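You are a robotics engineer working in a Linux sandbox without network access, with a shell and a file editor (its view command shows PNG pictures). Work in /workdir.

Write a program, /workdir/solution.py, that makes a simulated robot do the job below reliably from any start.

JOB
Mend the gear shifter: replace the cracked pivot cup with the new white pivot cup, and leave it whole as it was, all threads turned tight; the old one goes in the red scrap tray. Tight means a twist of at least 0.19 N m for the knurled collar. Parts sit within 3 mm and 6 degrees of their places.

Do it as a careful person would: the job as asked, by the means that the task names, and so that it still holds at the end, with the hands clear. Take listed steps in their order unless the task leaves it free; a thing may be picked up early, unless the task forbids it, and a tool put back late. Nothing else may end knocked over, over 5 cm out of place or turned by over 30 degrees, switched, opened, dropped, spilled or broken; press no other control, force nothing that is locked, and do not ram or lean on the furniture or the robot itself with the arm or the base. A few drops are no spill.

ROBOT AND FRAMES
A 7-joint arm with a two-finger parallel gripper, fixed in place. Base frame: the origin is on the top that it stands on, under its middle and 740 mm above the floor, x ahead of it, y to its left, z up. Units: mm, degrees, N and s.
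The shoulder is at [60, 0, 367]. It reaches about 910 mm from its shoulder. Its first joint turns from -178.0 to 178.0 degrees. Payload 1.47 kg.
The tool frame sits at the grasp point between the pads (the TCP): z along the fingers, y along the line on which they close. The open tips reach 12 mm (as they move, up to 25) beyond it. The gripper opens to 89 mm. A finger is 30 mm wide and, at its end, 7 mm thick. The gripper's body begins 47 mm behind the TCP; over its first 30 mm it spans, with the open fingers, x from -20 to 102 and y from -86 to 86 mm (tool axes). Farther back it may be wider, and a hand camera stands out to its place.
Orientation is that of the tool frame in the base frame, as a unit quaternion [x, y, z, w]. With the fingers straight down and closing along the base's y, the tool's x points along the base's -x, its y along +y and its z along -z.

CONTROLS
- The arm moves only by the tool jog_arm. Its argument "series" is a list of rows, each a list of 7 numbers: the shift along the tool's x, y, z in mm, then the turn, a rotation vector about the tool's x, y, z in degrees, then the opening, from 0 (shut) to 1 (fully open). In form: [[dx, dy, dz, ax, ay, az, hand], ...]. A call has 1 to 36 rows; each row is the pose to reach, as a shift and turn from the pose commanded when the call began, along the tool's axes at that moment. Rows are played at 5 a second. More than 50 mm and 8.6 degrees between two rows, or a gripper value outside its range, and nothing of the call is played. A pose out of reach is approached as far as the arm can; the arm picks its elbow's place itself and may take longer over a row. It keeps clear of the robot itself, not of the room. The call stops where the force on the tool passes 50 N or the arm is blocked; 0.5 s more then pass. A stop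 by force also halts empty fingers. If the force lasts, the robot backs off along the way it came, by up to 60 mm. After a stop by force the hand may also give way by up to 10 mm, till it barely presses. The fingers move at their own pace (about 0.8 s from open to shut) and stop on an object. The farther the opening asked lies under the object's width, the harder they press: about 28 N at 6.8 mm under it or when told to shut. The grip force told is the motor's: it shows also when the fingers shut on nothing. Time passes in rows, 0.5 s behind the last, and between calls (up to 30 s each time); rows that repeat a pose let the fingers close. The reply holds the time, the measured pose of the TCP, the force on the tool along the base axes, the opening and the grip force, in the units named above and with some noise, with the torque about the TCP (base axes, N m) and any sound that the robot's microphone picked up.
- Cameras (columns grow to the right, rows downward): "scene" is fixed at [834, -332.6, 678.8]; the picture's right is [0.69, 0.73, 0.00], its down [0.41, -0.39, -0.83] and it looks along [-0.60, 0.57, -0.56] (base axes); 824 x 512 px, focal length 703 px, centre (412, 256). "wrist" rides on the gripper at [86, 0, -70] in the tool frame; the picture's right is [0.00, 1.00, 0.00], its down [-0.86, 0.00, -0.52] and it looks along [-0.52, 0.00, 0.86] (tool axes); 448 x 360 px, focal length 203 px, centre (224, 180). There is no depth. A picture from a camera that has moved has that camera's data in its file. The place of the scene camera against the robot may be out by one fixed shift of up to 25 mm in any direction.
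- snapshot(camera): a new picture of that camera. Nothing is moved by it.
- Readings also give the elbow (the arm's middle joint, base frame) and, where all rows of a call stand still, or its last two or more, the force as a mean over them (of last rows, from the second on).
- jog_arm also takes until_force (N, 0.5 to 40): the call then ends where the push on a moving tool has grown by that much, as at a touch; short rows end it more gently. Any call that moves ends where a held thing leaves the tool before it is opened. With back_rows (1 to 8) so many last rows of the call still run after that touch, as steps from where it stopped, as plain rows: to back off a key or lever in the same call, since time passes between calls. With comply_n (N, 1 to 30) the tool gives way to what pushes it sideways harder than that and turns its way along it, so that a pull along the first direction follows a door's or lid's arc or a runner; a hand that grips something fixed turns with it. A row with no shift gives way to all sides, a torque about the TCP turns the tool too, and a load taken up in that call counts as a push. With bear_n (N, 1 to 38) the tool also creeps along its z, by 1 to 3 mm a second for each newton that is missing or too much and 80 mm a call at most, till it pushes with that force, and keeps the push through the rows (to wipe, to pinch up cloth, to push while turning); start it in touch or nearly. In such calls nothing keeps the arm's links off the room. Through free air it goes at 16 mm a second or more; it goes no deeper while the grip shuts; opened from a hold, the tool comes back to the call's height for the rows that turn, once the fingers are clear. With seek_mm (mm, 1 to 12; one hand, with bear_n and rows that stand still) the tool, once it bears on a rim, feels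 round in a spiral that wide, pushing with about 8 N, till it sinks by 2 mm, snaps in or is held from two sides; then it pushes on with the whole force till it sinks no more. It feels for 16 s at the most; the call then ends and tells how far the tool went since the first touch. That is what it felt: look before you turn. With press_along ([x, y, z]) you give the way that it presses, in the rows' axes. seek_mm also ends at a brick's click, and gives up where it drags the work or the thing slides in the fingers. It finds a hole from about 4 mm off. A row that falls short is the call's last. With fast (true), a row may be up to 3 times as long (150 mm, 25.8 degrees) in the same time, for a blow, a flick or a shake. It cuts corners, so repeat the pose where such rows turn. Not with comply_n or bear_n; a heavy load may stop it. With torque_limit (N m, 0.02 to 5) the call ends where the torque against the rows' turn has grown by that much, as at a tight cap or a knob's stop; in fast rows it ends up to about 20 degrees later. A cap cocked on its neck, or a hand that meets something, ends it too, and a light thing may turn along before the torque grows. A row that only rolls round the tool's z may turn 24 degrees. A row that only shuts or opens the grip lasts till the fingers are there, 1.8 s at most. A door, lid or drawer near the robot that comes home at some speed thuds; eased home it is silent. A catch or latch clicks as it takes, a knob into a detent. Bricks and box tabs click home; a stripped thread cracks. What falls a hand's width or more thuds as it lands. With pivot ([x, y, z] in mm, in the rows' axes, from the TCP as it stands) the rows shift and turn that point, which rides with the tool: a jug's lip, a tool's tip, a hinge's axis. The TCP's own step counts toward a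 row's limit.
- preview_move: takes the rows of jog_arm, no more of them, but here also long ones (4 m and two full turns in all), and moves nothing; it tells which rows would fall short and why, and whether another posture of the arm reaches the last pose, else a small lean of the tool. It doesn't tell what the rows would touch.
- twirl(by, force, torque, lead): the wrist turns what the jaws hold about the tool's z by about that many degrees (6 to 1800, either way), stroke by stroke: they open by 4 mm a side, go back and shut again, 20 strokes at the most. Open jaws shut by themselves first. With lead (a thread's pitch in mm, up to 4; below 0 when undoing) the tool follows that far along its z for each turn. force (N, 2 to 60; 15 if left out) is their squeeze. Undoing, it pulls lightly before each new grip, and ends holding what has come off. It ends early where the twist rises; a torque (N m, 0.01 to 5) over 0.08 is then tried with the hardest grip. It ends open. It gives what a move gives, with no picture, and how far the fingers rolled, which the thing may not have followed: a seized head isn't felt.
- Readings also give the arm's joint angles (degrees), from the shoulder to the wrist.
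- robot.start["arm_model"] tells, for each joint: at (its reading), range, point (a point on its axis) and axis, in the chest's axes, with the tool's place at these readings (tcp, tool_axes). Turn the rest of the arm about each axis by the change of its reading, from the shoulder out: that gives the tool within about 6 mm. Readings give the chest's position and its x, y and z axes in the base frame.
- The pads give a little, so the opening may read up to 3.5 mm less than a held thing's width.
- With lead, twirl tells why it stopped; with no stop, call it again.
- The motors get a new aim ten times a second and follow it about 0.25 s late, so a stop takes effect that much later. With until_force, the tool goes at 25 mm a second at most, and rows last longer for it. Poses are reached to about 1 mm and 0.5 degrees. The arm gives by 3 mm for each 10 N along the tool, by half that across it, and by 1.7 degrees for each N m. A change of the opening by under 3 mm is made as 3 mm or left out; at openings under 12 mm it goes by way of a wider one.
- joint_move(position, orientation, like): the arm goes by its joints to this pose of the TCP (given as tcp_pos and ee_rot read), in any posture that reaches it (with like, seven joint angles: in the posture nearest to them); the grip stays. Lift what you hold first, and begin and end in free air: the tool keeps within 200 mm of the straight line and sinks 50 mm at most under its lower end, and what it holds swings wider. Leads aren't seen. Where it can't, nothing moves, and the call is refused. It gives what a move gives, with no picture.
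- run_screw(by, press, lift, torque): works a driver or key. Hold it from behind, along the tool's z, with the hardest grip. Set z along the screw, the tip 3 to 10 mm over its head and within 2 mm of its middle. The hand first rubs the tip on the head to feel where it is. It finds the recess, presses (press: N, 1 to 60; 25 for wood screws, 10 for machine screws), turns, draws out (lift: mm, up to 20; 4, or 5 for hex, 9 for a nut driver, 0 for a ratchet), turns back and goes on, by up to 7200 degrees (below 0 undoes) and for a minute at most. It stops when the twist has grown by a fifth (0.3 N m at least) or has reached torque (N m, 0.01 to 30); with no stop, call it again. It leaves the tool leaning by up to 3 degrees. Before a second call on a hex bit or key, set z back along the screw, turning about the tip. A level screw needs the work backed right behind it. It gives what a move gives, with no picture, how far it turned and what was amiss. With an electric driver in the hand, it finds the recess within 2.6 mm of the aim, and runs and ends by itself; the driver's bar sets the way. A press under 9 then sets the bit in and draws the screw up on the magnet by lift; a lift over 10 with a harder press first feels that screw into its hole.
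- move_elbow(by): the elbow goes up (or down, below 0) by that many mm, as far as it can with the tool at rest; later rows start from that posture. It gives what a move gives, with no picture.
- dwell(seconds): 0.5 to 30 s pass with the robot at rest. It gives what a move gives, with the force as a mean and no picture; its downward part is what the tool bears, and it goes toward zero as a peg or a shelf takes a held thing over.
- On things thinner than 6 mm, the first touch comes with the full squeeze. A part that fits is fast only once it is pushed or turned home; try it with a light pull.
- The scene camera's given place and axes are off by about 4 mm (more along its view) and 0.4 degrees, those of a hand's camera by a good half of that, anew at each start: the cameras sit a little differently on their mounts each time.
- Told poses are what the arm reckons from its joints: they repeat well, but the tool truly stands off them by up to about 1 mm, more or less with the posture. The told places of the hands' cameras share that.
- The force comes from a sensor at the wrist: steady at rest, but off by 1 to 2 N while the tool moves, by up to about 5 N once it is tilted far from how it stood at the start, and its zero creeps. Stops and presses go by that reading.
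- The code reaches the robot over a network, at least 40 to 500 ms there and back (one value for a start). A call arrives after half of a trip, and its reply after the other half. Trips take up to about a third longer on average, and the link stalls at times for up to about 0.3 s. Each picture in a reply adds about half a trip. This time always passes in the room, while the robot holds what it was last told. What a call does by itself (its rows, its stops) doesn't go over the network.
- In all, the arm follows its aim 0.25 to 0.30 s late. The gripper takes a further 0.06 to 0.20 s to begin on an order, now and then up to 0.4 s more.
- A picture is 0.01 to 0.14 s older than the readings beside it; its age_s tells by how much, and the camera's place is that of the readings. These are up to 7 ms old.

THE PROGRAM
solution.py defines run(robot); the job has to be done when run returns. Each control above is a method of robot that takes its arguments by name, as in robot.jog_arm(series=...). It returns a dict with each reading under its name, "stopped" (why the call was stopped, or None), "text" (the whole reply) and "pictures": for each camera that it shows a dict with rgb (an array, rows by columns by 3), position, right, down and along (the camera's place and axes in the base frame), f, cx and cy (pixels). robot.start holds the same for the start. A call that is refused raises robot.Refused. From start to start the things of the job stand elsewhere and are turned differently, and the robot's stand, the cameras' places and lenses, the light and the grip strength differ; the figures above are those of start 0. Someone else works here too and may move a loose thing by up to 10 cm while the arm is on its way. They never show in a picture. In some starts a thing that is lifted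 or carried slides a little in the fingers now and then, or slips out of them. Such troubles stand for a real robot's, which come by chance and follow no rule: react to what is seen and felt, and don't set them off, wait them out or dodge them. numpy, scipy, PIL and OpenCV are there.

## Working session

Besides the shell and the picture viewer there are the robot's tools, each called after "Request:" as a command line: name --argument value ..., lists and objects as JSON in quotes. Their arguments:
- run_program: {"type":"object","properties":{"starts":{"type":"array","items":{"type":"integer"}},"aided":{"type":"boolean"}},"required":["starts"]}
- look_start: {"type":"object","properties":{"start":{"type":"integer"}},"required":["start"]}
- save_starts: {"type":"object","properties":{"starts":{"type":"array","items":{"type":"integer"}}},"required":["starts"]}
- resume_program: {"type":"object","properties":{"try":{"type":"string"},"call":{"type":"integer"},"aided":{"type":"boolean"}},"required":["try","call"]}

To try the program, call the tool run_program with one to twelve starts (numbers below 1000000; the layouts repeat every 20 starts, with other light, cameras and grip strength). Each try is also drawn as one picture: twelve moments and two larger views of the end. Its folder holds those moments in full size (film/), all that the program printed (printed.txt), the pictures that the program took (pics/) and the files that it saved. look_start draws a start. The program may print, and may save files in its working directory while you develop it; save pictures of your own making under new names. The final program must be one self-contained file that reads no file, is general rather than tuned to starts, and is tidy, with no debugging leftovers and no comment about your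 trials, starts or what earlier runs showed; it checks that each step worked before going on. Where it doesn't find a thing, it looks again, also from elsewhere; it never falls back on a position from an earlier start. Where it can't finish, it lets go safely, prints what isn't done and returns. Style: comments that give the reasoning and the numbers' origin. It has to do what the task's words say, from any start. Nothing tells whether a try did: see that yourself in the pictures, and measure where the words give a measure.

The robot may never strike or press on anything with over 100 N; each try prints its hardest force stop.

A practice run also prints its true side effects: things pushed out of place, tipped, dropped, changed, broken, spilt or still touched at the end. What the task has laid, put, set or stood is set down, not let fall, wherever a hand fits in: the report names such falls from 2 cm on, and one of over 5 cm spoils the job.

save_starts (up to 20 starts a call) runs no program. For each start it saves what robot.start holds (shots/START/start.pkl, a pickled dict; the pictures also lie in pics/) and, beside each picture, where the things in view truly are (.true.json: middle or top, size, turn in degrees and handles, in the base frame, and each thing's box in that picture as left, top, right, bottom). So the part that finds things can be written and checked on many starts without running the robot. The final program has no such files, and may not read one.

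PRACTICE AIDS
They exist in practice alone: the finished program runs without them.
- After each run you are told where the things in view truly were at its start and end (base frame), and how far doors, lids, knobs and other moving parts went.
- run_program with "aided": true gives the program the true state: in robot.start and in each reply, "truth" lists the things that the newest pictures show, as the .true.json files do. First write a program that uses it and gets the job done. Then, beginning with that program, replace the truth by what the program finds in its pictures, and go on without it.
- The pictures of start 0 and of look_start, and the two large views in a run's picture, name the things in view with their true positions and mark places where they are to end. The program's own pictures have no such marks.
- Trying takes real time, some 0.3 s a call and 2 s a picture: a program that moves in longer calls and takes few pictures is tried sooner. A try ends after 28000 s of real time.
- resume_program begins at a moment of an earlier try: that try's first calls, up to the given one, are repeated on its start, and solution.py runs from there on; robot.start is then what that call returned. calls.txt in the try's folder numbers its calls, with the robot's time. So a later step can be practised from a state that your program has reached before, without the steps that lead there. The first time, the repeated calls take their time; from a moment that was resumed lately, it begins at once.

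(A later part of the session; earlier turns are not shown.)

```bash
cd /workdir; cat dev/aided.py; cat dev/log.py; cat dev/e7.py
```

```text
def run(robot):
    arm=Arm(robot); T=robot.truth
    for t in robot.start['truth']: T[t['name']]=t
    snap=lambda c='wrist': robot.snapshot(camera=c)
    C=lambda n: np.array(T[n]['centre'],float)
    S=at_height(C('shift lever'),0); yaw=T['shift lever']['yaw']; A=about_z(yaw)
    obs={'housing':box(S+[0,0,33],[75,50,33],yaw),'plate':box(S+[0,0,6],[95,65,6],yaw),'stack':cylinder(S,UP,29,166),
         'wall':lambda P: np.minimum(510-((P-S)@A)[...,1],610+((P-S)@A)[...,0])}
    below=[26]
    def clear(poses,opening,skip=(),load=0):
        skin=hand_skin(opening)
        if load: skin=np.vstack([skin,box_skin((-20,-20,0),(20,20,load))])
        O=[o for k,o in obs.items() if k not in skip]
        d=distance_to(O+STAND,np.vstack([skin@R.T+p for p,R in poses])).min()
        if d<0: return d
        q=None
        for p,R in poses[::-3]:
            q=arm.kinematics.solve(p,R,q)
            if q is None: return -99
            c,r=arm.kinematics.links(q); d=min(d,(distance_to(O,c)-r).min())
        return d
    def travel(p,R,load=0,skip=()):
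        h=max(arm.aim[2],p[2])
        while h<480 and clear(arm.arc(h,p,R),arm.width,skip,load)<10: h+=25
        if h>arm.aim[2]+1: arm.to_height(h)
        arm.follow(arm.arc(h,p,R))
        q=arm.kinematics.solve(at_height(p,h),R); print('ik',None if q is None else q.round())
        if q is not None: arm.set_posture(at_height(p,h),R,q)
        if h>p[2]+1: arm.line(p,R)
    def choose(p,opening,skip):
        az=bearing(p-SHOULDER); best=None
        for lean in (0,20,-20):
            for roll in range(-150,151,15):
                R=hand_axes(az+180-roll,lean)
                c=clear([(p+[0,0,dz],R) for dz in (240,180,130,90,60,30,0)],opening,skip)
                s=min(c,35)-abs(roll)/15-abs(lean)*1.2
                if best is None or s>best[0]: best=(s,c,roll,lean,R)
            if best[1]>12: break
        print('choose',p.round(),best[:4]); return best[4]
    snap('scene')
    arm.to_height(420); snap('scene')
    az=bearing(S-SHOULDER); P=at_height(SHOULDER+heading(az)*max(400,flat_distance(S,SHOULDER)),480)
    travel(P,hand_axes(az+180+150))
    snap('scene')
    for roll in (-150,-90,-30,30,90,150):
        arm.line(P,hand_axes(az+180-roll)); snap()
    TAB={(471.0, 189.0): {'centre': [458.0, 348.0, 133.0], 'yaw': 5.0}, (541.0, 140.0): {'centre': [420.0, 420.0, 133.0], 'yaw': -2.0}, (670.0, -259.0): {'centre': [510.0, 3.0, 133.0], 'yaw': -49.0}, (205.0, -513.0): {'centre': [366.0, -404.0, 133.0], 'yaw': -93.0}, (330.0, 108.0): {'centre': [457.0, -132.0, 133.0], 'yaw': -168.0}, (137.0, -495.0): {'centre': [312.0, -489.0, 133.0], 'yaw': -89.0}, (606.0, 166.0): {'centre': [338.0, 416.0, 133.0], 'yaw': 0.0}, (386.0, -110.0): {'centre': [554.0, -14.0, 133.0], 'yaw': -54.0}, (516.0, 22.0): {'centre': [454.0, 305.0, 133.0], 'yaw': -10.0}, (543.0, 165.0): {'centre':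 [505.0, 341.0, 133.0], 'yaw': -6.0}, (739.0, -33.0): {'centre': [493.0, 88.0, 133.0], 'yaw': -42.0}, (95.0, -614.0): {'centre': [310.0, -400.0, 133.0], 'yaw': -99.0}, (530.0, 184.0): {'centre': [381.0, 419, 133], 'yaw': -1}}
    T.setdefault('lever holder',dict(centre=S+A@[270,20,20])); T.setdefault('scrap',dict(top=S+A@[-320,270,4]))
    if 'leaflet' not in T and tuple(C('white pivot cup')[:2]) in TAB: T['leaflet']=TAB[tuple(C('white pivot cup')[:2])]
    if 'leaflet' not in T:
        travel(at_height(S,215),hand_axes(az+180-135)); snap()
        for roll in (45,-45,-135): arm.line(at_height(S,215),hand_axes(az+180-roll)); snap()
        travel(at_height(S,215),hand_axes(az+180)); arm.to_height(165); snap(); arm.to_height(126,step=5,until_force=4); snap()
        return
    L=T['leaflet']; LA=about_z(L['yaw']); Lc=at_height(L['centre'],0)
    def leaf(P):
        x,y,z=np.moveaxis((P-Lc)@LA,-1,0)
        d=np.max([(-(y+96.5)*265+z*124)/292.6,((y-96.5)*265+z*69)/273.8,z-265],axis=0); e=np.abs(x)-210
        return np.where((d>0)&(e>0),np.hypot(d,e),np.maximum(d,e))
    obs['leaflet']=leaf
    for off in ([280,300,0],[-300,200,0]):
        Q=at_height(S+A@off,420); Q=at_height(SHOULDER+heading(bearing(Q-SHOULDER))*np.clip(flat_distance(Q,SHOULDER),300,650),420)
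        travel(Q,choose(Q-[0,0,100],89,())); snap()
    H=at_height(C('lever holder'),0); obs['lever holder']=box(H+[0,0,20],[35,35,20],yaw)
    obs['white pivot cup']=cylinder(at_height(C('white pivot cup'),0),UP,15,29)
    R0=hand_axes(az+180)
    travel(at_height(S,215),hand_axes(az+180-135)); snap()
    for roll in (45,-45,-135): arm.line(at_height(S,215),hand_axes(az+180-roll)); snap()
    def spot():
        best=None
        for x in range(-240,241,30):
            for y in range(-120,200,30):
                p=S+A@[x,y,0]
                if not 300<flat_distance(p,SHOULDER)<650: continue
                d=distance_to(list(obs.values())+STAND,p+np.outer([10,50,100,150],UP)).min()
                s=min(d,90)-0.1*np.hypot(x,y)
                if best is None or s>best[0]: best=(s,p)
        return best[1]
    def park(name,z,r,h):
        p=spot(); R=choose(at_height(p,z),2*r+16,())
        travel(at_height(p,z+60),R,z); snap(); arm.to_height(z+14); arm.to_height(z-10,step=2,until_force=3); snap()
        arm.set_opening(2*r+16); arm.to_height(h+70); snap(); obs[name]=cylinder(at_height(C(name),0),UP,r,h)
    def pick(name,z,w,top):
        obs.pop(name,None); arm.set_opening(w+26)
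        for k in range(4):
            p=C(name); R=choose(at_height(p,z),w+26,()); off=-R[:,2]*20-[0,0,20]
            travel(at_height(p,top+75)+off,R); snap()
            if flat_distance(p,C(name))>2: continue
            arm.to_height(top+35); snap()
            if flat_distance(p,C(name))>2: continue
            arm.to_height(z+off[2],step=5,until_force=4); snap()
            if flat_distance(p,C(name))>2: arm.to_height(top+75); continue
            if arm.grip(w,51 if w==57 else 0): snap(); return yaw_and_lean(R)[1][1]
        raise Failed(name)
    def stroke(a,b,dz,**kw):
        n=int(np.ceil(abs(b-a)/20)); p=arm.aim
        return arm.follow([(at_height(S,p[2]+dz*k),hand_axes(az+180-a-(b-a)*k)) for k in np.arange(1,n+1)/n],**kw)
    try:
        travel(at_height(S,215),R0); arm.to_height(165); snap(); arm.to_height(126,step=5,until_force=4); snap(); arm.grip(57,51); snap()
        arm.to_height(215,step=8); snap(); park('rubber dust boot',26,28.5,42)
        travel(at_height(S,215),R0); snap(); arm.to_height(165); snap(); arm.to_height(123,step=5,until_force=4); snap()
        for k in range(8):
            stroke(arm.roll(),128,0); arm.grip(50); stroke(128,-128,1.07); z=arm.aim[2]
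            if k>=4:
                if not arm.to_height(z+8,step=1,until_force=5): break
                arm.to_height(z)
            arm.set_opening(62)
        snap(); arm.to_height(220,step=8); snap(); obs['stack']=cylinder(S,UP,20,166); park('knurled collar',47,25,36)
        arm.set_opening(38); travel(at_height(S,215),R0); snap(); arm.to_height(142,step=5,until_force=4); snap(); arm.grip(12); snap(); obs['stack']=cylinder(S,UP,20,95)
        arm.to_height(220,step=8); snap()
        R=choose(at_height(H,109),40,()); travel(at_height(H,185),R,105); snap(); arm.line(at_height(C('lever holder'),157)); snap(); arm.to_height(95,step=3,until_force=5); snap()
        if arm.position[2]>125: arm.follow([(arm.aim,arm.aim_axes)]*3,bear_n=8,seek_mm=6); snap(); arm.to_height(95,step=3,until_force=5)
        arm.set_opening(38); arm.to_height(190); snap(); obs['shift lever']=cylinder(H,UP,15,133)
        arm.set_opening(56); travel(at_height(S,160),R0); snap(); arm.to_height(111,step=5,until_force=4); snap(); arm.grip(30); snap(); arm.to_height(150,step=5); snap(); obs['stack']=cylinder(S,UP,20,85)
        Y=at_height(T['scrap']['top'],0); v=(SHOULDER-Y)@A
        Y=Y+A@(np.sign(v)*[45,25,0])*(1 if flat_distance(Y,SHOULDER)>650 else -0.5 if flat_distance(Y,SHOULDER)<300 else 0)
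        R=choose(at_height(Y,49),42,()); travel(at_height(Y,130),R,45); snap(); arm.to_height(65); arm.to_height(35,step=2,until_force=3); snap(); arm.set_opening(42); arm.to_height(140); snap()
        lean=pick('white pivot cup',44,30,29); arm.to_height(100); snap()
        R=hand_axes(az+180,lean); off=-R[:,2]*20-[0,0,20]
        travel(at_height(S,165)+off,R,45); snap(); arm.to_height(140); snap(); arm.to_height(100,step=2,until_force=5); snap()
        if arm.position[2]>118: arm.follow([(arm.aim,arm.aim_axes)]*3,bear_n=8,seek_mm=6); snap(); arm.to_height(100,step=2,until_force=5)
        arm.set_opening(50); arm.to_height(160); snap(); obs['stack']=cylinder(S,UP,20,95)
        pick('shift lever',109,12,133); arm.to_height(170,step=8); snap()
        travel(at_height(S,220),R0,105); snap(); arm.to_height(130,step=3,until_force=5); snap()
        if arm.position[2]>152: arm.follow([(arm.aim,arm.aim_axes)]*3,bear_n=8,seek_mm=6); snap(); arm.to_height(130,step=2,until_force=5)
        arm.set_opening(38); arm.to_height(215); snap(); obs['stack']=cylinder(S,UP,20,166)
        pick('knurled collar',47,50,36); arm.to_height(100); snap()
        travel(at_height(S,235),R0,47); snap(); stroke(0,-128,0); snap(); arm.to_height(122,step=4,until_force=5); snap()
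        for k in range(8):
            if k==0: arm.to_height(arm.aim[2]-0.7)
            s=stroke(-128,128,-1.07,torque_limit=0.2)
            if s: break
            arm.set_opening(62); stroke(arm.roll(),-128,0); arm.grip(50)
        snap()
        for k in range(10): arm.line(arm.aim,about_z(-3)@arm.aim_axes)
        snap(); arm.set_opening(70); arm.to_height(165); snap(); arm.to_height(215)
        pick('rubber dust boot',26,57,42); arm.to_height(100); snap()
        travel(at_height(S,215),R0,26); snap(); arm.to_height(122,step=3,until_force=6); snap(); arm.set_opening(80); arm.to_height(165); snap(); arm.to_height(300); snap()
        print('DONE')
    except Slipped as e:
        print('SLIPPED'); snap(); snap('scene'); arm.set_opening(89); arm.to_height(max(300,arm.aim[2])); snap(); snap('scene')


# ---- development log
import pickle as _pk, time as _time
_STD=('time','tcp_pos','ee_rot','force','wrist_torque','grip_width','grip_force','joint angles','elbow','chest position','chest axes',"joints allow a turn about the tool's z of",'mean force')
_LF=open('log.txt','w')
def _p(*a): print(*a,file=_LF,flush=True)
class _Log:
    def __init__(s,robot): s._r=robot; s.start=robot.start; s.Refused=robot.Refused; s.n=0; s.last=robot.start; s.seen={}; s.snaps=[]; s.truth={}
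    def __getattr__(s,name):
        f=getattr(s._r,name)
        def call(**kw):
            s.n+=1
            try: r=f(**kw)
            except s.Refused as e: _p(f'#{s.n}',name,'REFUSED',e); raise
            if name=='snapshot':
                s.snaps.append(dict(n=s.n,cam=kw['camera'],pic=r['pictures'][kw['camera']],truth=r.get('truth'),last={k:v for k,v in s.last.items() if k not in('pictures','truth')}))
                _p(f'#{s.n} snap {len(s.snaps)-1}',kw['camera'])
                for t in r.get('truth') or []:
                    s.truth[t['name']]=t
                    v=(t.get('centre'),t.get('yaw'),t.get('tilt'),t.get('foot_top_z'))
                    if s.seen.get(t['name'])!=v and t['name']!='scrap': _p('      T',t['name'],*v)
                    s.seen[t['name']]=v
            elif 'tcp_pos' in r:
                s.last=r; R=Rotation.from_quat(r['ee_rot']).as_matrix(); y,l=yaw_and_lean(R)
                _p(f'#{s.n}',name[:5],{k:v for k,v in kw.items() if k not in('series','position','orientation','like')} or '','t',r['time'],r['tcp_pos'],'yaw %.1f lean %.1f %.1f'%(y,l[0],l[1]),'F',r.get('mean force',r['force']),'Tz',r['wrist_torque'][2],'w',r['grip_width'],r['grip_force'],'q',[round(q) for q in r['joint angles']],*[l[:150] for l in r['text'].split('\n') if l.split(':')[0] not in _STD])
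            else: _p(f'#{s.n}',name,r['text'][:300])
            return r
        return call
_run=run
def run(robot):
    L=_Log(robot); t=_time.process_time()
    try: _run(L)
    finally:
        _pk.dump(dict(start=dict(robot.start),snaps=L.snaps),open('snaps.pkl','wb')); print('cpu',round(_time.process_time()-t),'snaps',len(L.snaps))
def run(robot):
    import json
    arm=Arm(robot); T=robot.truth
    for t in robot.start['truth']: T[t['name']]=t
    snap=lambda c='wrist': robot.snapshot(camera=c)
    arm.to_height(480); az=bearing(arm.aim-SHOULDER); P=arm.aim
    for roll in (120,0,-120):
        arm.follow(arm.arc(480,P,hand_axes(az+180-roll))); snap()
    S=at_height((T.get('shift lever') or T['rubber dust boot'])['centre'],0)
    az=bearing(S-SHOULDER); P=at_height(SHOULDER+heading(az)*max(400,flat_distance(S,SHOULDER)),480)
    for roll in (-150,-90,-30,30,90,150):
        arm.follow(arm.arc(480,P,hand_axes(az+180-roll))); snap()
    arm.line(at_height(S,330)); arm.to_height(215)
    for roll,z in ((135,215),(45,180),(-45,215),(-135,180)): arm.line(at_height(S,z),hand_axes(az+180-roll)); snap()
    json.dump(T,open('truth0.json','w'))
```

```bash
cd /workdir; cat dev/core.py; cat dev/t1.py; cat dev/t2.py; cat dev/t4.py; cat dev/layouts.py; cat dev/u.py; cat dev/v.py
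```

```text
import os; os.environ['OPENBLAS_NUM_THREADS']='1'
for f in ('p1_geom','p2_arm','p3_vision'): exec(compile(open(f'/workdir/dev/{f}.py').read(),f,'exec'))
from u import *
from layouts import layout
import time,sys
np.set_printoptions(suppress=True,linewidth=170,precision=2)
MOUNT=Pose([86,0,-70],turn([-24.38,-24.38,87.64]))
def mkview(sn,mount=MOUNT,ref=None):
    l=sn['last']; v=View(sn['pic'],Pose(l['tcp_pos'],Rot.from_quat(l['ee_rot']).as_matrix()),mount,l['grip_width']); v.raw=sn['pic']['rgb']
    v.classify(np.median(v.rgb) if ref is None else ref); return v
def tpose(t): return Pose([*t['centre'][:2],t.get('foot_top_z',[0])[0]],about_z(t['yaw']))
def draw(v,*tp,k=1):
    im=cv2.resize(v.raw,None,fx=k,fy=k,interpolation=cv2.INTER_CUBIC)
    for t,p in tp:
        if p is not None:
            for a in v.project(p.apply(v.outline(t,p)[0]))*k: cv2.circle(im,tuple(int(x) for x in a),0 if k<2 else 1,(0,255,0),-1)
    return im
def setup(r):
    D=snaps(r)['snaps']; T=layout(int(r.split('start')[1])%20); St=tpose(T['shift lever']); St.origin[2]=0
    sh=Thing('shifter','red',HOUSING_SHAPE+boot_shape(100),180); sh.pose=St; C=[mkview(x) for x in (D[9:13] if r>='010' else D[11:15])]; M,e=calibrate(sh,C,MOUNT)
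    ring=St.apply(lathe(None,(0,135),(0,150))[1]); V=[mkview(x) for x in D[3:9]]
    ref=np.median(np.vstack([sample(v.rgb,v.project(ring))[sample(v.free,v.project(ring))>.99] for v in V]),0)
    return D,T,sh,M,ref
from core import *
ims=[]
stand=Thing('stand',None,[(None,box_skin((-130,-146,68),(134,230,102),50)),lathe(None,(0,105),(70,105)),(None,box_skin((0,-60,100),(120,60,430),50)),(None,box_skin((-105,135,100),(-45,195,700),50))]); stand.pose=Pose([0,0,0])
for f in sorted(glob.glob('../runs/010*')+glob.glob('../runs/009*')):
    r=f.split('/')[-1]; D=snaps(r)['snaps']; s=int(r.split('start')[1]); T=layout(s%20); t0=time.time()
    V=[mkview(x) for x in D[3:9]]; St=tpose(T['shift lever']); St.origin[2]=0
    sh=Thing('shifter','red',HOUSING_SHAPE+boot_shape(100),180); sh.pose=p=St
    C=[mkview(x) for x in (D[9:13] if r>='010' else D[11:15])]; sh.pose=St.shifted([3,-3,0]); M,e=calibrate(sh,C,MOUNT); print((sh.pose.origin-St.origin)[:2].round(1),'%.2f'%e,end=' ')
    for v in V: v.camera=v.hand@M
    ring=p.apply(lathe(None,(0,135),(0,150))[1])
    ref=np.median(np.vstack([sample(v.rgb,v.project(ring))[sample(v.free,v.project(ring))>.99] for v in V]),0)
    for v in V: v.classify(ref)
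    g=Grid(p.origin,800,5); P=find_table([v.past([stand]) for v in V],g)
    A=about_z(cv2.minAreaRect(P[:,:2].astype(np.float32))[2]); room=fence(np.vstack([P,stand.points]),A)
    known=[stand,sh]; print(r,end=' ')
    for t,tp in ((Thing('leaflet','pale',LEAFLET_SHAPE,360),tpose(T['leaflet']).origin),(Thing('tray','red',TRAY_SHAPE,180),St.apply([-320,270,0])),(Thing('holder','pale',HOLDER_SHAPE,90),St.apply([270,20,0])),(Thing('cup','pale',cup_shape('pale')),tpose(T['white pivot cup']).origin)):
        t.pose,m,e=find_standing(t,[v.past(known,room) for v in V],g)
        if t.pose is None: print('|',t.name,'none',end=' '); continue
        print('|',t.name,'%3.0f %.2f %.2f'%(flat_distance(t.pose.origin,tp),m,e),end=' '); known.append(t); print('(%.2f %.2f)'%find_standing(t,[v.past(known,room) for v in V],g)[1:],end=' ')
    print('%.1fs'%(time.time()-t0)); v=V[2].past(known[:1],room); ims.append(cv2.resize((draw(V[2],*[(t,t.pose) for t in known[1:]])*(0.6+.4*v.free[...,None])).astype(np.uint8),None,fx=.7,fy=.7,interpolation=cv2.INTER_AREA))
tile(ims,6)
from core import *
TH={'rubber dust boot':Thing('boot','dark',boot_shape()),'knurled collar':Thing('collar','brass',COLLAR_SHAPE),'shift lever':Thing('lever','blue',LEVER_SHAPE),'cracked pivot cup':Thing('old','brown',cup_shape('brown')),'white pivot cup':Thing('new','pale',cup_shape('pale'))}
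R={}; rng=np.random.default_rng(0)
for r in ['21','22','23','25','26','29','31','32','33']:
    D=snaps('009_start'+r)['snaps']; T=layout(int(r)%20); St=tpose(T['shift lever']); St.origin[2]=0
    sh=Thing('shifter','red',HOUSING_SHAPE+boot_shape(100),180); sh.pose=St; C=[mkview(x) for x in D[11:15]]; M,e=calibrate(sh,C,MOUNT); off=sh.pose.origin-St.origin
    ring=St.apply(lathe(None,(0,135),(0,150))[1]); V=[mkview(x) for x in D[3:9]]
    ref=np.median(np.vstack([sample(v.rgb,v.project(ring))[sample(v.free,v.project(ring))>.99] for v in V]),0)
    for i,s in enumerate(D):
        if i<15 or s['cam']!='wrist': continue
        v=mkview(s,M,ref); c=[t for t in s['truth'] if t['name'] in TH and flat_distance(t['centre'],v.hand.origin)<8]
        held=s['last']['grip_force']>1
        if held: c=[t for t in c if abs(s['last']['grip_width']-(12 if 'lever' in t['name'] else 54 if 'boot' in t['name'] else t['size'][0]))<2]
        if not c: continue
        t=min(c,key=lambda t:list(TH).index(t['name'])); th=TH[t['name']]; p=tpose(t); onS=flat_distance(t['centre'],St.origin)<8
        if held:
            q,e=fit_edges(th,fit_colours(th,p.raised(4),[v],np.array([0,0,5,0,0,0]))[0],[v],np.array([0,0,5,0,0,0])); m=match(th,q,[v])
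        else: q,m,e=best_fit(th,[p.shifted([*rng.normal(0,3,2),0])],[v],STANDING)
        R.setdefault((th.name,'held' if held else 'free','S' if onS else 'T'),[]).append((*((q.origin-p.origin-off*onS*(not held))@v.hand.axes),m,e,int(r),i))
for k in sorted(R):
    x=np.array(R[k]); w=np.argmin(x[:,3]+x[:,4]); b=np.argmax(np.linalg.norm(x[:,:3],axis=1)); print(k,len(x),'mean',x[:,:5].mean(0),'sd',x[:,:3].std(0),'worst',x[w,3:],'far',x[b,[0,1,2,5,6]])
from core import *
K=Kinematics(start(0)); P,A,T_=K.forward(np.array([0,10,0,130,0,40,0.])); print(P.round(),A.round(2),K.low,K.high)
for s in (14,17,7,3,15,4,18):
    T=layout(s); K=Kinematics(start(s)); St=tpose(T['shift lever']); St.origin[2]=0
    L=Thing('leaflet','pale',LEAFLET_SHAPE,360,LEAFLET_SOLIDS); L.pose=tpose(T['leaflet']); room=fence(St.apply([[-600,-200,0],[600,505,0]]),St.axes)
    sh=Thing('s','red',HOUSING_SHAPE,180,HOUSING_SOLIDS); sh.pose=St
    c=tpose(T['white pivot cup']).origin; az=bearing(c-SHOULDER); out=[]; skin=hand_skin(44)
    for lean in range(-40,31,10):
        for roll in range(-165,166,15):
            R=hand_axes(az+180-roll,lean); p=c+[0,0,23]-20*R[:,2]
            d=min(distance_to([L,room,sh]+STAND,skin@R.T+p+[0,0,dz]).min() for dz in range(0,260,15))
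            if d<3: continue
            for q3,sw in ((0,0),(0,80),(0,-80),(0,170),(40,0),(-40,0),(80,0),(-80,0)):
                q=K._descend(np.clip([az-q3*.6,10,q3,130,sw,40 if sw<100 else -40,wrap(roll-sw)],K.low,K.high),p,R)
                if q is None: continue
                C,r=K.links(q); e=distance_to([L,sh],C)-r; w=(room(C)-r)[5:].min(); out.append((round(min(d,e.min(),w)),round(d),round(e.min()),e.argmin(),round(w),lean,roll,q3,sw,q.round()))
    out.sort(key=lambda o:-o[0]); print(s,flat_distance(c,SHOULDER))
    for o in out[:4]+[o for o in out if o[7]==0 and o[8]==0][:3]+[o for o in out if o[5]==0][:1]: print('  ',*o)
from u import *
import re
src=open('/workdir/dev/aided.py').read(); TAB=eval(re.search(r'TAB=(\{.*\})\n',src)[1])
def layout(s):
    T={}
    for f in sorted(glob.glob('/workdir/runs/*/truth0.json')):
        if int(re.search(r'start(\d+)',f)[1])%20==s: T.update(json.load(open(f)))
    T.update(truth(s))
    if 'leaflet' not in T and 'white pivot cup' in T and tuple(T['white pivot cup']['centre'][:2]) in TAB: T['leaflet']=TAB[tuple(T['white pivot cup']['centre'][:2])]
    return T
if __name__=='__main__':
  for s in range(20):
    T=layout(s); z=start(s); t=T.get('shift lever') or T.get('rubber dust boot')
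    if not t: print(s,list(T),z['tcp_pos']); continue
    S=np.array(t['centre']); A=Rz(t['yaw']); f=lambda p:((np.array(p)-S)@A)[:2].round()
    o=[s,'S',S[:2],t['yaw'],'tcp',f(z['tcp_pos']),'base',f([0,0,0])]
    if 'white pivot cup' in T: o+=['cup',f(T['white pivot cup']['centre'])]
    if 'leaflet' in T:
        L=T['leaflet']; o+=['leaf',f(L['centre']),L['yaw']-t['yaw']]
        if 'white pivot cup' in T: o+=['cup in leaf',((np.array(T['white pivot cup']['centre'])-L['centre'])@Rz(L['yaw']))[:2].round()]
    print(*o)
import pickle,json,numpy as np,cv2,glob
from PIL import Image
from scipy.spatial.transform import Rotation as Rot
def start(s): return pickle.load(open(f'/workdir/shots/{s}/start.pkl','rb'))
def truth(s):
    T={}
    for c in ('scene','wrist'):
        for t in json.load(open(f'/workdir/shots/{s}/pics/000_{c}.true.json'))['things']: T[t['name']]=t
    return T
def pic(f):
    d=json.load(open(f[:-4]+'.json')); d={k:np.array(v) if isinstance(v,list) else v for k,v in d.items()}; d['rgb']=np.array(Image.open(f).convert('RGB')); return d
def proj(p,X):
    d=np.array(X,float)-p['position']; z=d@p['along']
    return np.stack([p['cx']+p['f']*(d@p['right'])/z,p['cy']+p['f']*(d@p['down'])/z],-1)
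def ray(p,u,v): return p['along']+p['right']*(u-p['cx'])/p['f']+p['down']*(v-p['cy'])/p['f']
def hit(p,u,v,z):
    r=ray(p,u,v); return p['position']+r*(z-p['position'][2])/r[2]
def Rz(a): return Rot.from_euler('z',a,degrees=True).as_matrix()
class Canvas:
    def __init__(s,p,k=2): s.p=p; s.k=k; s.im=cv2.resize(p['rgb'],None,fx=k,fy=k,interpolation=cv2.INTER_CUBIC)
    def line(s,X,c=(0,255,0),closed=False):
        X=np.array(X,float)
        if ((X-s.p['position'])@s.p['along']).min()<5: return
        cv2.polylines(s.im,[((proj(s.p,X)*s.k-.5)*16).astype(np.int32)],closed,c,1,cv2.LINE_AA,4)
    def box(s,lo,hi,R=np.eye(3),t=np.zeros(3),c=(0,255,0)):
        q=[(lo[0],lo[1]),(hi[0],lo[1]),(hi[0],hi[1]),(lo[0],hi[1])]
        for z in (lo[2],hi[2]): s.line(np.array([(*a,z) for a in q])@R.T+t,c,True)
        for a in q: s.line(np.array([(*a,lo[2]),(*a,hi[2])])@R.T+t,c)
    def circ(s,r,z,R=np.eye(3),t=np.zeros(3),c=(0,255,0)):
        a=np.linspace(0,2*np.pi,60); s.line(np.c_[r*np.cos(a),r*np.sin(a),z+0*a]@R.T+t,c)
    def ball(s,X,r,c=(255,255,0)):
        u=proj(s.p,X)*s.k; z=(X-s.p['position'])@s.p['along']
        if z>20: cv2.circle(s.im,tuple(int(v) for v in u),int(r*s.p['f']/z*s.k),c,1,cv2.LINE_AA)
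def tile(ims,n,f='/workdir/dev/a.png'):
    h=max(i.shape[0] for i in ims); w=max(i.shape[1] for i in ims)
    W=np.zeros((h*((len(ims)+n-1)//n),w*min(n,len(ims)),3),np.uint8)
    for k,i in enumerate(ims):
        if i.ndim==2: i=np.dstack([i]*3)
        W[k//n*h:k//n*h+i.shape[0],k%n*w:k%n*w+i.shape[1]]=i
    Image.fromarray(W).save(f)
def snaps(run):
    return pickle.load(open(glob.glob(f'/workdir/runs/{run}/snaps.pkl')[0],'rb'))
from u import *
import sys
ims=[]; n=4; k=1
for a in sys.argv[1:]:
    if a[0]=='n': n=int(a[1:]); continue
    if a[0]=='k': k=float(a[1:]); continue
    run,ids=a.split(':'); D=snaps(run)['snaps']
    for i in ids.split(','):
        for j in (range(int(i.split('..')[0]),int(i.split('..')[1])+1) if '..' in i else [int(i)]):
            im=D[j]['pic']['rgb']; kk=k*448/im.shape[1]; im=cv2.resize(im,None,fx=kk,fy=kk,interpolation=cv2.INTER_AREA if kk<1 else cv2.INTER_CUBIC)
            cv2.putText(im,str(j),(3,14),0,0.5,(0,255,0)); ims.append(im)
tile(ims,n)
```

View /workdir/start0/pics/000_scene.png

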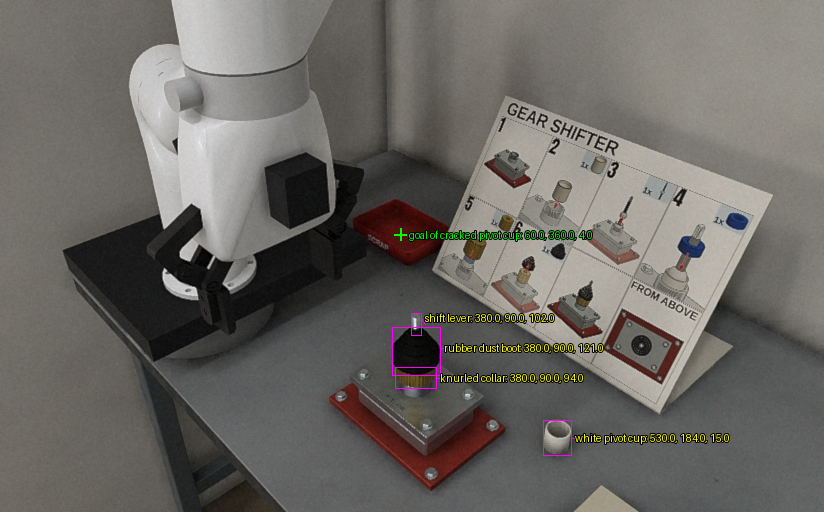

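```bash
cd /workdir/dev; python3 layouts.py; ls ../runs/009_start21; grep -v '^#[0-9]* snap' ../runs/009_start21/printed.txt | cut -c1-230 | sed -n 25,130p
```

```text
0 S [380.  90.] 0.0 tcp [  67. -212.] base [-380.  -90.] cup [150.  94.] leaf [  1. 329.] -1.0 cup in leaf [ 153. -232.]
1 S [330.  90.] 0.0 tcp [-166.  299.] base [-330.  -90.] cup [141.  99.] leaf [128. 258.] 5.0 cup in leaf [  -1. -160.]
2 S [380.  40.] 0.0 tcp [-124.  292.] base [-380.  -40.] cup [161. 100.] leaf [ 40. 380.] -2.0 cup in leaf [ 131. -276.]
3 S [ 262. -134.] -45.0 tcp [ 34. 268.] base [-280.  -91.] cup [377. 200.] leaf [ 78. 272.] -4.0 cup in leaf [303. -51.]
4 S [ -10. -380.] -90.0 tcp [130. 133.] base [-380.   10.] cup [133. 215.] leaf [ 24. 376.] -3.0 cup in leaf [ 117. -155.]
5 S [470. 210.] 180.0 tcp [ 63. 336.] base [470. 210.] cup [140. 102.] leaf [ 13. 342.] -348.0 cup in leaf [  74. -261.]
6 S [ -10. -380.] -90.0 tcp [-11. 288.] base [-380.   10.] cup [115. 147.] leaf [109. 322.] 1.0 cup in leaf [   3. -175.]
7 S [470. 110.] 180.0 tcp [ 127. -195.] base [470. 110.] cup [243. 365.] leaf [-16. 378.] -358.0 cup in leaf [258. -22.]
8 S [ -10. -380.] -90.0 tcp [ 22. -78.] base [-380.   10.] cup [317. 101.] leaf [ 20. 347.] -9.0 cup in leaf [ 332. -197.]
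9 S [330.  40.] 0.0 tcp [-61. 233.] base [-330.  -40.] cup [276. 126.] leaf [  8. 376.] 0.0 cup in leaf [ 268. -250.]
10 S [ 262. -134.] -45.0 tcp [158. -79.] base [-280.  -91.] cup [ 82. 150.] leaf [ 45. 330.] -5.0 cup in leaf [  53. -176.]
11 S [ 262. -134.] -45.0 tcp [145.  93.] base [-280.  -91.] cup [ 71. 105.] leaf [122. 291.] -9.0 cup in leaf [ -21. -192.]
12 S [330. -10.] 0.0 tcp [ 81. 223.] base [-330.   10.] cup [186.  32.] leaf [124. 315.] -10.0 cup in leaf [ 110. -268.]
13 S [380.  40.] 0.0 tcp [ 30. 299.] base [-380.  -40.] cup [163. 125.] leaf [125. 301.] -6.0 cup in leaf [  56. -171.]
14 S [ 262. -134.] -45.0 tcp [-20. 270.] base [-280.  -91.] cup [266. 409.] leaf [  6. 320.] 3.0 cup in leaf [264.  75.]
15 S [254. 410.] -135.0 tcp [ 74. -59.] base [470. 110.] cup [187. 205.] leaf [ -5. 342.] 1.0 cup in leaf [ 189. -140.]
16 S [ -10. -380.] -90.0 tcp [ 98. -30.] base [-380.   10.] cup [234. 105.] leaf [ 20. 320.] -9.0 cup in leaf [ 245. -179.]
17 S [ 481. -184.] 135.0 tcp [139. -92.] base [470. 210.] cup [274. 415.] leaf [  8. 375.] -3.0 cup in leaf [263.  54.]
18 S [380.  90.] 0.0 tcp [  38. -234.] base [-380.  -90.] cup [ -4. 119.] leaf [126. 298.] 14.0 cup in leaf [-169. -142.]
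19 S [380.  90.] 0.0 tcp [  77. -166.] base [-380.  -90.] cup [226. 154.] leaf [ 84. 349.] 0.0 cup in leaf [ 142. -195.]
calls.txt
film
film.png
pics
printed.txt
snaps.pkl
solution.py
ik [ 96. -35.   0. 133.   0.  82.   0.]
#25 joint  t 37.4 [29.2, 298.6, 419.2] yaw -84.2 lean 0.0 0.0 F [0.1, 0.1, 0.1] Tz -0.01 w 88.8 0.0 q [93, -35, 2, 133, 1, 82, -1]
      T red scrap tray [10.0, 360.0, 15.0] 0.0 0 [0.0, 30.0]
#27 jog_a  t 43.8 [329.7, 90.2, 420.2] yaw 63.2 lean 0.2 -0.1 F [-0.1, 0.1, 0.2] Tz -0.02 w 88.8 0.1 q [21, -39, -2, 135, -1, 83, 137]
ik [ 18. -38.   0. 135.   0.  83. 135.]
#28 joint  t 44.8 [329.8, 89.9, 419.8] yaw 63.3 lean 0.2 -0.1 F [-0.3, 0.1, 0.3] Tz -0.02 w 88.8 0.0 q [19, -38, -1, 135, 0, 83, 136]
#29 jog_a  t 46.9 [330.5, 90.2, 214.7] yaw 63.3 lean -0.1 0.1 F [0.0, -0.2, 0.1] Tz 0.0 w 88.8 0.1 q [18, -27, 0, 162, 0, 44, 135]
#31 jog_a  t 50.1 [330.0, 89.9, 214.6] yaw 153.8 lean -0.1 0.1 F [-0.1, 0.4, 0.4] Tz 0.0 w 88.8 0.1 q [34, -28, -17, 162, -11, 45, 53]
#33 jog_a  t 53.5 [330.3, 90.3, 214.9] yaw -116.4 lean -0.1 -0.1 F [-0.3, 0.0, 0.3] Tz -0.02 w 88.8 0.1 q [52, -32, -36, 162, -25, 48, -26]
#35 jog_a  t 56.8 [330.1, 89.5, 214.7] yaw -26.3 lean -0.1 -0.1 F [-0.3, 0.2, 0.3] Tz -0.01 w 88.8 0.0 q [68, -41, -53, 160, -40, 55, -105]
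#37 jog_a  t 61.1 [330.1, 90.3, 214.8] yaw -161.7 lean 0.0 -0.1 F [0.0, 0.3, 0.0] Tz -0.01 w 88.8 0.0 q [44, -30, -27, 162, -18, 46, 14]
ik [ 18. -27.   0. 163.   0.  45.   0.]
#38 joint  t 62.5 [330.0, 90.0, 214.5] yaw -161.6 lean -0.0 0.1 F [-0.1, 0.3, -0.2] Tz -0.01 w 88.8 0.0 q [19, -27, 0, 163, 0, 44, 0]
#39 jog_a  t 63.6 [329.7, 89.7, 165.3] yaw -161.6 lean 0.1 0.1 F [-0.5, 0.1, -0.1] Tz -0.02 w 88.8 0.0 q [19, -18, 0, 166, 0, 32, 0]
#41 jog_a {'until_force': 4} t 66.1 [330.0, 89.8, 125.7] yaw -161.6 lean 0.1 0.1 F [0.0, 0.2, 0.2] Tz -0.01 w 88.8 0.1 q [19, -8, 0, 167, 0, 21, 0]
#43 jog_a  t 68.5 [330.0, 89.8, 125.9] yaw -161.6 lean 0.1 0.2 F [-0.31, 0.27, 0.41] Tz -0.01 w 56.9 16.6 q [19, -8, 0, 167, 0, 21, 0]
      T rubber dust boot [330.0, 90.0, 122.0] 0.0 1 [100.0, 143.0]
#45 jog_a  t 71.8 [329.5, 89.6, 214.7] yaw -161.6 lean 0.1 0.2 F [-0.2, 0.3, -0.2] Tz -0.03 w 56.9 16.7 q [18, -27, 0, 163, 0, 44, 0]
      T rubber dust boot [330.0, 90.0, 210.0] 0.0 1 [189.0, 231.0]
choose [510.   0.  26.] (35.0, np.float64(44.05961870012041), 0, 0)
#47 jog_a  t 74.6 [510.2, -0.7, 214.9] yaw -180.0 lean -0.1 0.0 F [0.0, 0.0, 0.1] Tz -0.02 w 56.9 16.7 q [8, 6, -8, 130, 1, 44, -1]
ik [  0.   5.   0. 130.   0.  44.   0.]
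#48 joint  t 75.6 [510.1, -0.0, 215.0] yaw -180.0 lean -0.2 0.0 F [-0.1, 0.2, -0.2] Tz -0.02 w 56.9 16.6 q [8, 6, -8, 130, 1, 44, -1]
#49 jog_a  t 77.3 [510.3, -0.4, 85.4] yaw -179.9 lean -0.1 -0.0 F [-0.3, 0.0, 0.0] Tz -0.01 w 56.9 16.6 q [6, 24, -6, 133, 5, 24, -4]
      T rubber dust boot [510.0, -1.0, 81.0] -19.0 1 [59.0, 102.0]
#51 jog_a  t 78.6 [510.5, -0.1, 40.8] yaw -180.0 lean -0.1 0.1 F [0.2, 0.0, -0.4] Tz -0.02 w 56.9 16.4 q [5, 31, -4, 131, 7, 18, -5]
#52 jog_a {'until_force': 3} t 81.0 [510.1, 0.6, 25.8] yaw -179.9 lean -0.1 -0.0 F [-0.2, 0.4, 0.6] Tz 0.0 w 56.9 16.9 q [5, 34, -4, 130, 7, 16, -5] stopped in row 9: the force on the tool changed by as much as was asked; the comm
      T rubber dust boot [510.0, 0.0, 21.0] -18.0 1 [0.0, 43.0]
#54 jog_a  t 82.7 [510.1, 0.6, 25.8] yaw -180.0 lean -0.1 0.0 F [-0.23, 0.16, 0.16] Tz 0.0 w 73.2 0.1 q [5, 34, -4, 130, 7, 16, -5]
#55 jog_a  t 84.0 [509.6, 0.2, 112.2] yaw -180.0 lean -0.1 0.1 F [0.0, 0.0, 0.0] Tz -0.02 w 73.2 0.1 q [7, 19, -6, 133, 4, 28, -3]
      T rubber dust boot [510.0, 0.0, 21.0] -18.0 0 [0.0, 42.0]
#57 jog_a  t 85.8 [509.9, -0.2, 215.4] yaw -179.9 lean -0.1 0.1 F [-0.2, 0.1, 0.2] Tz -0.01 w 73.2 0.0 q [8, 5, -8, 131, 1, 44, -1]
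#58 jog_a  t 88.1 [329.4, 89.9, 214.7] yaw -161.6 lean -0.1 0.2 F [-0.3, -0.2, -0.1] Tz -0.02 w 73.2 0.0 q [17, -27, 2, 163, 1, 44, 0]
ik [ 18. -27.   0. 163.   0.  45.   0.]
#59 joint  t 89.0 [330.1, 89.5, 214.7] yaw -161.6 lean 0.0 0.0 F [0.0, 0.1, 0.1] Tz -0.02 w 73.2 0.0 q [17, -27, 1, 163, 1, 44, -1]
#61 jog_a  t 90.2 [330.2, 89.6, 164.9] yaw -161.6 lean 0.1 -0.1 F [-0.3, 0.2, 0.1] Tz -0.01 w 73.2 0.2 q [17, -17, 2, 166, 1, 32, -1]
      T blue seat ring [330.0, 90.0, 101.0] 0.0 0 [95.0, 107.0]
#63 jog_a {'until_force': 4} t 93.0 [330.0, 90.1, 123.3] yaw -161.6 lean 0.1 0.0 F [-0.2, 0.4, 0.2] Tz -0.01 w 73.2 0.0 q [17, -7, 2, 167, 1, 20, -1]
#65 jog_a  t 95.3 [329.7, 90.1, 122.8] yaw 70.3 lean 0.2 -0.0 F [-0.3, 0.3, 0.0] Tz -0.01 w 73.2 0.0 q [2, -7, 18, 167, 6, 20, 124]
#66 jog_a  t 97.5 [329.9, 90.4, 122.8] yaw 70.4 lean 0.2 -0.0 F [-0.36, 0.35, 0.44] Tz -0.02 w 49.7 27.6 q [2, -7, 18, 167, 6, 20, 124]
#67 jog_a  t 100.8 [329.7, 90.9, 123.7] yaw -33.4 lean 0.1 0.1 F [-1.5, 5.4, 0.3] Tz -0.06 w 49.7 27.4 q [29, -7, -12, 166, -4, 21, -125]
#68 jog_a  t 102.5 [329.7, 90.9, 123.7] yaw -33.2 lean 0.1 0.1 F [-0.28, 0.38, -0.09] Tz -0.02 w 61.9 0.2 q [29, -7, -12, 166, -4, 21, -125]
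#69 jog_a  t 105.9 [329.8, 89.8, 124.5] yaw 70.3 lean -0.2 -0.1 F [-0.2, 0.0, -0.1] Tz -0.01 w 61.9 0.0 q [0, -8, 21, 166, 8, 21, 122]
#70 jog_a  t 107.9 [329.8, 90.0, 124.5] yaw 70.4 lean -0.2 -0.1 F [-0.15, 0.01, 0.28] Tz -0.01 w 49.7 27.7 q [0, -8, 21, 166, 8, 21, 122]
#71 jog_a  t 111.2 [329.6, 91.0, 125.4] yaw -33.4 lean -0.2 0.1 F [-0.8, 5.2, -0.1] Tz -0.05 w 49.7 28.3 q [28, -8, -11, 167, -3, 21, -126]
#72 jog_a  t 112.9 [329.6, 91.0, 125.3] yaw -33.0 lean -0.2 0.1 F [0.11, 0.4, -0.09] Tz -0.02 w 61.9 0.1 q [28, -8, -11, 167, -3, 21, -126]
#73 jog_a  t 116.2 [330.1, 89.3, 125.0] yaw 70.4 lean 0.2 -0.1 F [0.0, 0.2, 0.2] Tz -0.01 w 61.9 0.0 q [-2, -8, 22, 167, 9, 21, 122]
#74 jog_a  t 118.2 [330.0, 89.8, 125.0] yaw 70.6 lean 0.1 -0.1 F [-0.34, 0.1, 0.22] Tz -0.01 w 49.7 27.3 q [-2, -8, 22, 167, 9, 21, 122]
#75 jog_a  t 121.5 [329.4, 90.9, 126.1] yaw -33.2 lean 0.1 -0.0 F [-1.3, 4.9, 0.1] Tz -0.05 w 49.7 27.2 q [28, -8, -10, 166, -4, 21, -126]
#76 jog_a  t 123.2 [329.4, 90.9, 126.0] yaw -33.0 lean 0.1 -0.0 F [-0.2, 0.22, 0.21] Tz -0.01 w 61.9 0.0 q [28, -8, -10, 166, -4, 21, -126]
#77 jog_a  t 126.6 [330.0, 90.0, 126.1] yaw 70.4 lean 0.2 -0.0 F [0.1, 0.2, -0.2] Tz -0.02 w 61.9 0.1 q [-3, -8, 24, 167, 9, 21, 122]
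#78 jog_a  t 128.6 [329.6, 89.7, 126.0] yaw 70.5 lean 0.2 -0.0 F [-0.31, 0.12, 0.12] Tz -0.01 w 49.7 27.3 q [-3, -8, 24, 167, 9, 21, 122]
#79 jog_a  t 131.9 [329.4, 91.1, 127.3] yaw -33.4 lean 0.2 0.2 F [-1.1, 4.2, 0.5] Tz -0.05 w 49.7 27.7 q [27, -8, -10, 166, -3, 22, -126]
#80 jog_a  t 133.6 [329.4, 91.1, 127.2] yaw -33.2 lean 0.2 0.2 F [0.04, 0.09, 0.13] Tz -0.01 w 61.9 0.1 q [27, -8, -10, 166, -3, 22, -126]
#81 jog_a  t 136.9 [330.1, 90.5, 127.5] yaw 70.2 lean 0.1 -0.2 F [0.0, 0.2, -0.1] Tz -0.02 w 61.9 0.2 q [-3, -9, 24, 166, 10, 22, 121]
#82 jog_a  t 138.6 [329.8, 90.1, 127.5] yaw 70.4 lean -0.0 -0.2 F [-0.14, 0.36, 0.29] Tz -0.02 w 49.9 27.5 q [-3, -9, 24, 166, 10, 22, 121]
#83 jog_a  t 141.8 [329.5, 91.0, 128.5] yaw -33.2 lean -0.0 -0.1 F [-1.2, 5.1, 0.3] Tz -0.06 w 49.9 27.5 q [27, -8, -9, 167, -4, 22, -125]
#84 jog_a {'until_force': 5} t 143.2 [329.5, 91.0, 128.5] yaw -33.0 lean 0.1 -0.1 F [0.4, 0.7, 0.1] Tz 0.02 w 49.9 27.6 q [27, -8, -9, 167, -4, 22, -126] stopped in row 3: the force on the tool changed by as much as was asked; the
#85 jog_a  t 144.0 [329.5, 91.0, 128.5] yaw -33.4 lean -0.0 -0.1 F [-1.2, 5.1, 0.3] Tz 0.02 w 49.9 27.4 q [27, -8, -9, 166, -4, 22, -125]
#86 jog_a  t 145.7 [329.5, 91.0, 128.4] yaw -33.4 lean 0.1 -0.1 F [-0.14, 0.44, 0.09] Tz -0.02 w 61.9 0.0 q [27, -8, -9, 166, -4, 22, -125]
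#87 jog_a  t 149.0 [329.8, 89.7, 128.8] yaw 70.0 lean 0.2 -0.1 F [0.0, 0.0, 0.1] Tz -0.02 w 61.9 0.2 q [-4, -9, 25, 167, 11, 22, 121]
#88 jog_a  t 151.1 [329.9, 89.8, 128.3] yaw 70.4 lean 0.2 -0.1 F [0.05, 0.11, 0.1] Tz -0.01 w 49.9 28.1 q [-4, -9, 25, 167, 10, 22, 121]
#89 jog_a  t 154.3 [329.8, 90.7, 129.2] yaw -33.2 lean -0.0 0.4 F [-1.3, 3.3, 0.7] Tz -0.02 w 49.9 27.4 q [28, -9, -10, 166, -3, 22, -126]
#90 jog_a {'until_force': 5} t 156.6 [330.1, 90.0, 137.1] yaw -33.6 lean -0.0 0.3 F [-0.2, 0.5, -0.6] Tz -0.02 w 49.9 27.2 q [27, -11, -10, 166, -4, 24, -125]
      T knurled collar [330.0, 89.0, 108.0] 98.0 0 [90.0, 127.0]
#92 jog_a  t 159.7 [329.5, 89.9, 220.0] yaw -33.6 lean 0.0 0.1 F [-0.1, 0.2, -0.9] Tz -0.02 w 49.9 27.7 q [26, -28, -8, 162, -5, 46, -124]
      T knurled collar [330.0, 89.0, 191.0] 98.0 0 [173.0, 209.0]
      T cracked pivot cup [330.0, 90.0, 81.0] 0.0 0 [66.0, 95.0]
choose [360. -30.  47.] (30.0, np.float64(36.51621779535225), 75, 0)
#94 jog_a  t 161.1 [329.1, 89.7, 245.1] yaw -33.6 lean 0.0 0.1 F [-0.1, 0.4, -0.7] Tz -0.01 w 49.9 27.4 q [26, -32, -8, 160, -5, 52, -124]
#95 jog_a  t 167.6 [359.8, -30.0, 245.8] yaw 99.4 lean -0.1 -0.1 F [-0.2, 0.3, -0.7] Tz -0.03 w 49.9 26.9 q [-28, -29, 22, 157, 14, 52, 64]
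ik [ -6. -27.   0. 157.   0.  50.  75.]
#96 joint  t 168.9 [359.9, -30.3, 245.0] yaw 99.4 lean 0.0 -0.2 F [-0.1, 0.1, -0.5] Tz -0.02 w 49.9 27.3 q [-6, -27, 0, 157, 0, 50, 74]
#97 jog_a  t 170.6 [359.3, -30.4, 107.2] yaw 99.5 lean -0.1 -0.1 F [-0.1, 0.5, -0.9] Tz -0.02 w 49.9 27.2 q [-7, 0, 1, 163, 0, 17, 74]
      T knurled collar [359.0, -30.0, 73.0] -129.0 0 [55.0, 91.0]
#99 jog_a  t 171.9 [359.8, -30.3, 61.2] yaw 99.4 lean 0.0 -0.2 F [0.1, 0.2, -0.6] Tz -0.02 w 49.9 26.5 q [-6, 13, 1, 162, 0, 6, 75]
#100 jog_a {'until_force': 3} t 173.9 [360.2, -30.5, 52.5] yaw 99.4 lean 0.0 -0.2 F [-0.6, 0.1, 0.8] Tz -0.01 w 49.9 27.7 q [-6, 15, 0, 161, 0, 4, 75] stopped in row 7: the force on the tool changed by as much as was asked; the co
      T knurled collar [360.0, -30.0, 18.0] -129.0 0 [0.0, 36.0]
#102 jog_a  t 175.6 [360.2, -30.5, 52.4] yaw 99.4 lean 0.0 -0.2 F [-0.18, 0.05, 0.13] Tz -0.01 w 66.0 0.0 q [-6, 15, 0, 161, 0, 4, 75]
#103 jog_a  t 176.6 [359.5, -30.0, 105.7] yaw 99.4 lean 0.1 -0.1 F [0.1, 0.3, -0.2] Tz -0.01 w 66.0 0.0 q [-6, 0, 0, 163, 0, 16, 74]
#105 jog_a  t 178.3 [359.6, -30.0, 105.6] yaw 99.4 lean -0.1 -0.1 F [0.09, 0.47, 0.04] Tz -0.01 w 37.9 0.1 q [-6, 0, 0, 163, 0, 16, 74]
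#106 jog_a  t 179.8 [359.3, -30.2, 215.0] yaw 99.4 lean 0.2 0.0 F [0.1, 0.3, 0.3] Tz -0.02 w 37.9 0.0 q [-6, -23, 1, 160, 0, 43, 74]
#107 jog_a  t 183.1 [329.6, 90.4, 214.6] yaw -161.5 lean -0.1 -0.0 F [-0.1, 0.1, 0.1] Tz -0.02 w 37.9 0.1 q [22, -27, -3, 163, -2, 44, 2]
ik [ 18. -27.   0. 163.   0.  45.   0.]
#108 joint  t 184.1 [329.9, 90.2, 214.8] yaw -161.5 lean -0.1 -0.0 F [-0.1, 0.1, 0.1] Tz -0.01 w 37.9 0.1 q [18, -27, 0, 163, 0, 44, 0]
#110 jog_a {'until_force': 4} t 188.0 [329.7, 89.9, 141.9] yaw -161.5 lean -0.1 -0.1 F [-0.1, 0.3, -0.2] Tz -0.02 w 37.9 0.0 q [18, -12, 0, 166, 0, 26, 0]
#112 jog_a  t 189.9 [329.7, 90.0, 142.0] yaw -161.5 lean 0.0 0.0 F [-0.14, 0.68, 0.07] Tz -0.02 w 12.0 27.2 q [18, -12, 0, 166, 0, 26, 0]
#114 jog_a  t 192.8 [329.6, 90.1, 219.8] yaw -161.6 lean -0.1 -0.1 F [0.0, 0.3, -1.4] Tz -0.02 w 12.0 27.8 q [18, -28, 0, 162, 0, 46, 0]
      T shift lever [330.0, 90.0, 180.0] 0.0 0 [115.0, 244.0]
      T blue seat ring [330.0, 90.0, 179.0] 0.0 0 [172.0, 185.0]
choose [600. 110. 109.] (35.0, np.float64(44.16666666666667), 0, 0)
#116 jog_a  t 195.9 [600.9, 110.0, 220.0] yaw -168.4 lean 0.1 0.2 F [0.4, 0.2, -1.3] Tz -0.02 w 12.0 27.5 q [13, 22, -2, 106, 1, 51, -1]
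ik [ 12.  22.   0. 106.   0.  52.   0.]
#117 joint  t 196.9 [600.3, 110.3, 219.6] yaw -168.3 lean 0.1 0.2 F [0.0, 0.1, -1.8] Tz -0.02 w 12.0 27.4 q [13, 22, -2, 107, 1, 51, -1]
#118 jog_a  t 198.0 [599.8, 109.9, 185.0] yaw -168.3 lean 0.1 0.1 F [0.1, 0.2, -1.1] Tz -0.03 w 12.0 27.7 q [13, 25, -2, 108, 1, 47, -1]
      T shift lever [600.0, 109.0, 144.0] -7.0 0 [80.0, 209.0]
      T blue seat ring [600.0, 109.0, 143.0] -6.0 0 [137.0, 149.0]
#120 jog_a  t 199.0 [600.4, 110.3, 157.9] yaw -168.3 lean 0.1 0.1 F [-0.2, 0.3, -1.5] Tz -0.03 w 12.0 28.0 q [11, 28, 0, 109, 0, 43, 0]
      T shift lever [600.0, 110.0, 117.0] -7.0 0 [52.0, 181.0]
      T blue seat ring [600.0, 110.0, 115.0] -6.0 0 [109.0, 122.0]
#122 jog_a {'until_force': 5} t 203.7 [600.8, 110.4, 108.7] yaw -168.3 lean 0.1 0.0 F [-0.6, 0.2, 0.5] Tz -0.01 w 12.0 28.1 q [11, 34, 0, 109, 0, 37, 0] stopped in row 19: the force on the tool changed by as much as was asked; the
      T shift lever [601.0, 109.0, 68.0] -7.0 1 [4.0, 133.0]
      T blue seat ring [601.0, 110.0, 67.0] -6.0 1 [61.0, 73.0]
#124 jog_a  t 205.4 [599.6, 110.0, 108.7] yaw -168.3 lean 0.1 0.0 F [-0.01, 0.28, -0.03] Tz -0.02 w 37.9 0.0 q [11, 34, 0, 109, 0, 37, 0]
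#125 jog_a  t 206.7 [599.9, 109.9, 190.6] yaw -168.3 lean 0.1 0.0 F [0.0, 0.0, -0.1] Tz -0.03 w 37.9 0.0 q [11, 25, 0, 108, 0, 47, 0]
      T shift lever [600.0, 109.0, 68.0] -6.0 0 [4.0, 133.0]
```

```bash
cd /workdir/dev; cat ../runs/*/printed.txt ../runs/*/log.txt 2>/dev/null | grep -o "stopped.*\|short.*" | sed 's/[0-9.-]\+/N/g' | cut -c1-200 | sort | uniq -c | sort -rn | head -30; python3 v.py n5 k0.7 009_start21:15..44
```

```text
    101 stopped in row N: the force on the tool changed by as much as was asked; the commanded pose now lies on the row's line, as far along as the tool got
     12 stopped in row N: the force on the tool changed by as much as was asked; the commanded pose now lies on the row's line, as far along as the tool got"]
      9 stopped in row N: the torque grew by the amount asked; the commanded pose is now the measured one
      6 stopped in row N: the force on the tool passed its limit at N N (the readings are from after the stop); the commanded pose is now the measured one
      2 stopped in row N: the held thing left the tool; the commanded pose is now the measured one
      2 stopped in row N: the force on the tool changed by as much as was asked; the commanded pose now lies on the row's line, as far along as the tool got [("joints allow a turn about the tool's z of", [N, 
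      2 stopped in row N: it sank and bears again, or is held from two sides; the commanded pose is now the measured one
      2 short by N mm and N degrees) stops so far: N, the hardest at N N
      1 stopped: the twist at the wrist rose to the torque asked for']
      1 stopped: it has come off its thread and is still held']
      1 stopped in row N: it sank and bears again, or is held from two sides; the commanded pose is now the measured one']
      1 stopped = selfN_play(poses[first:first + N], **options)
      1 short by N mm and N degrees)']
      1 short by N mm and N degrees) hardest press of base, trunk or arm so far: N N stops so far: N, the hardest at N N
      1 short by N mm and N degrees)
```

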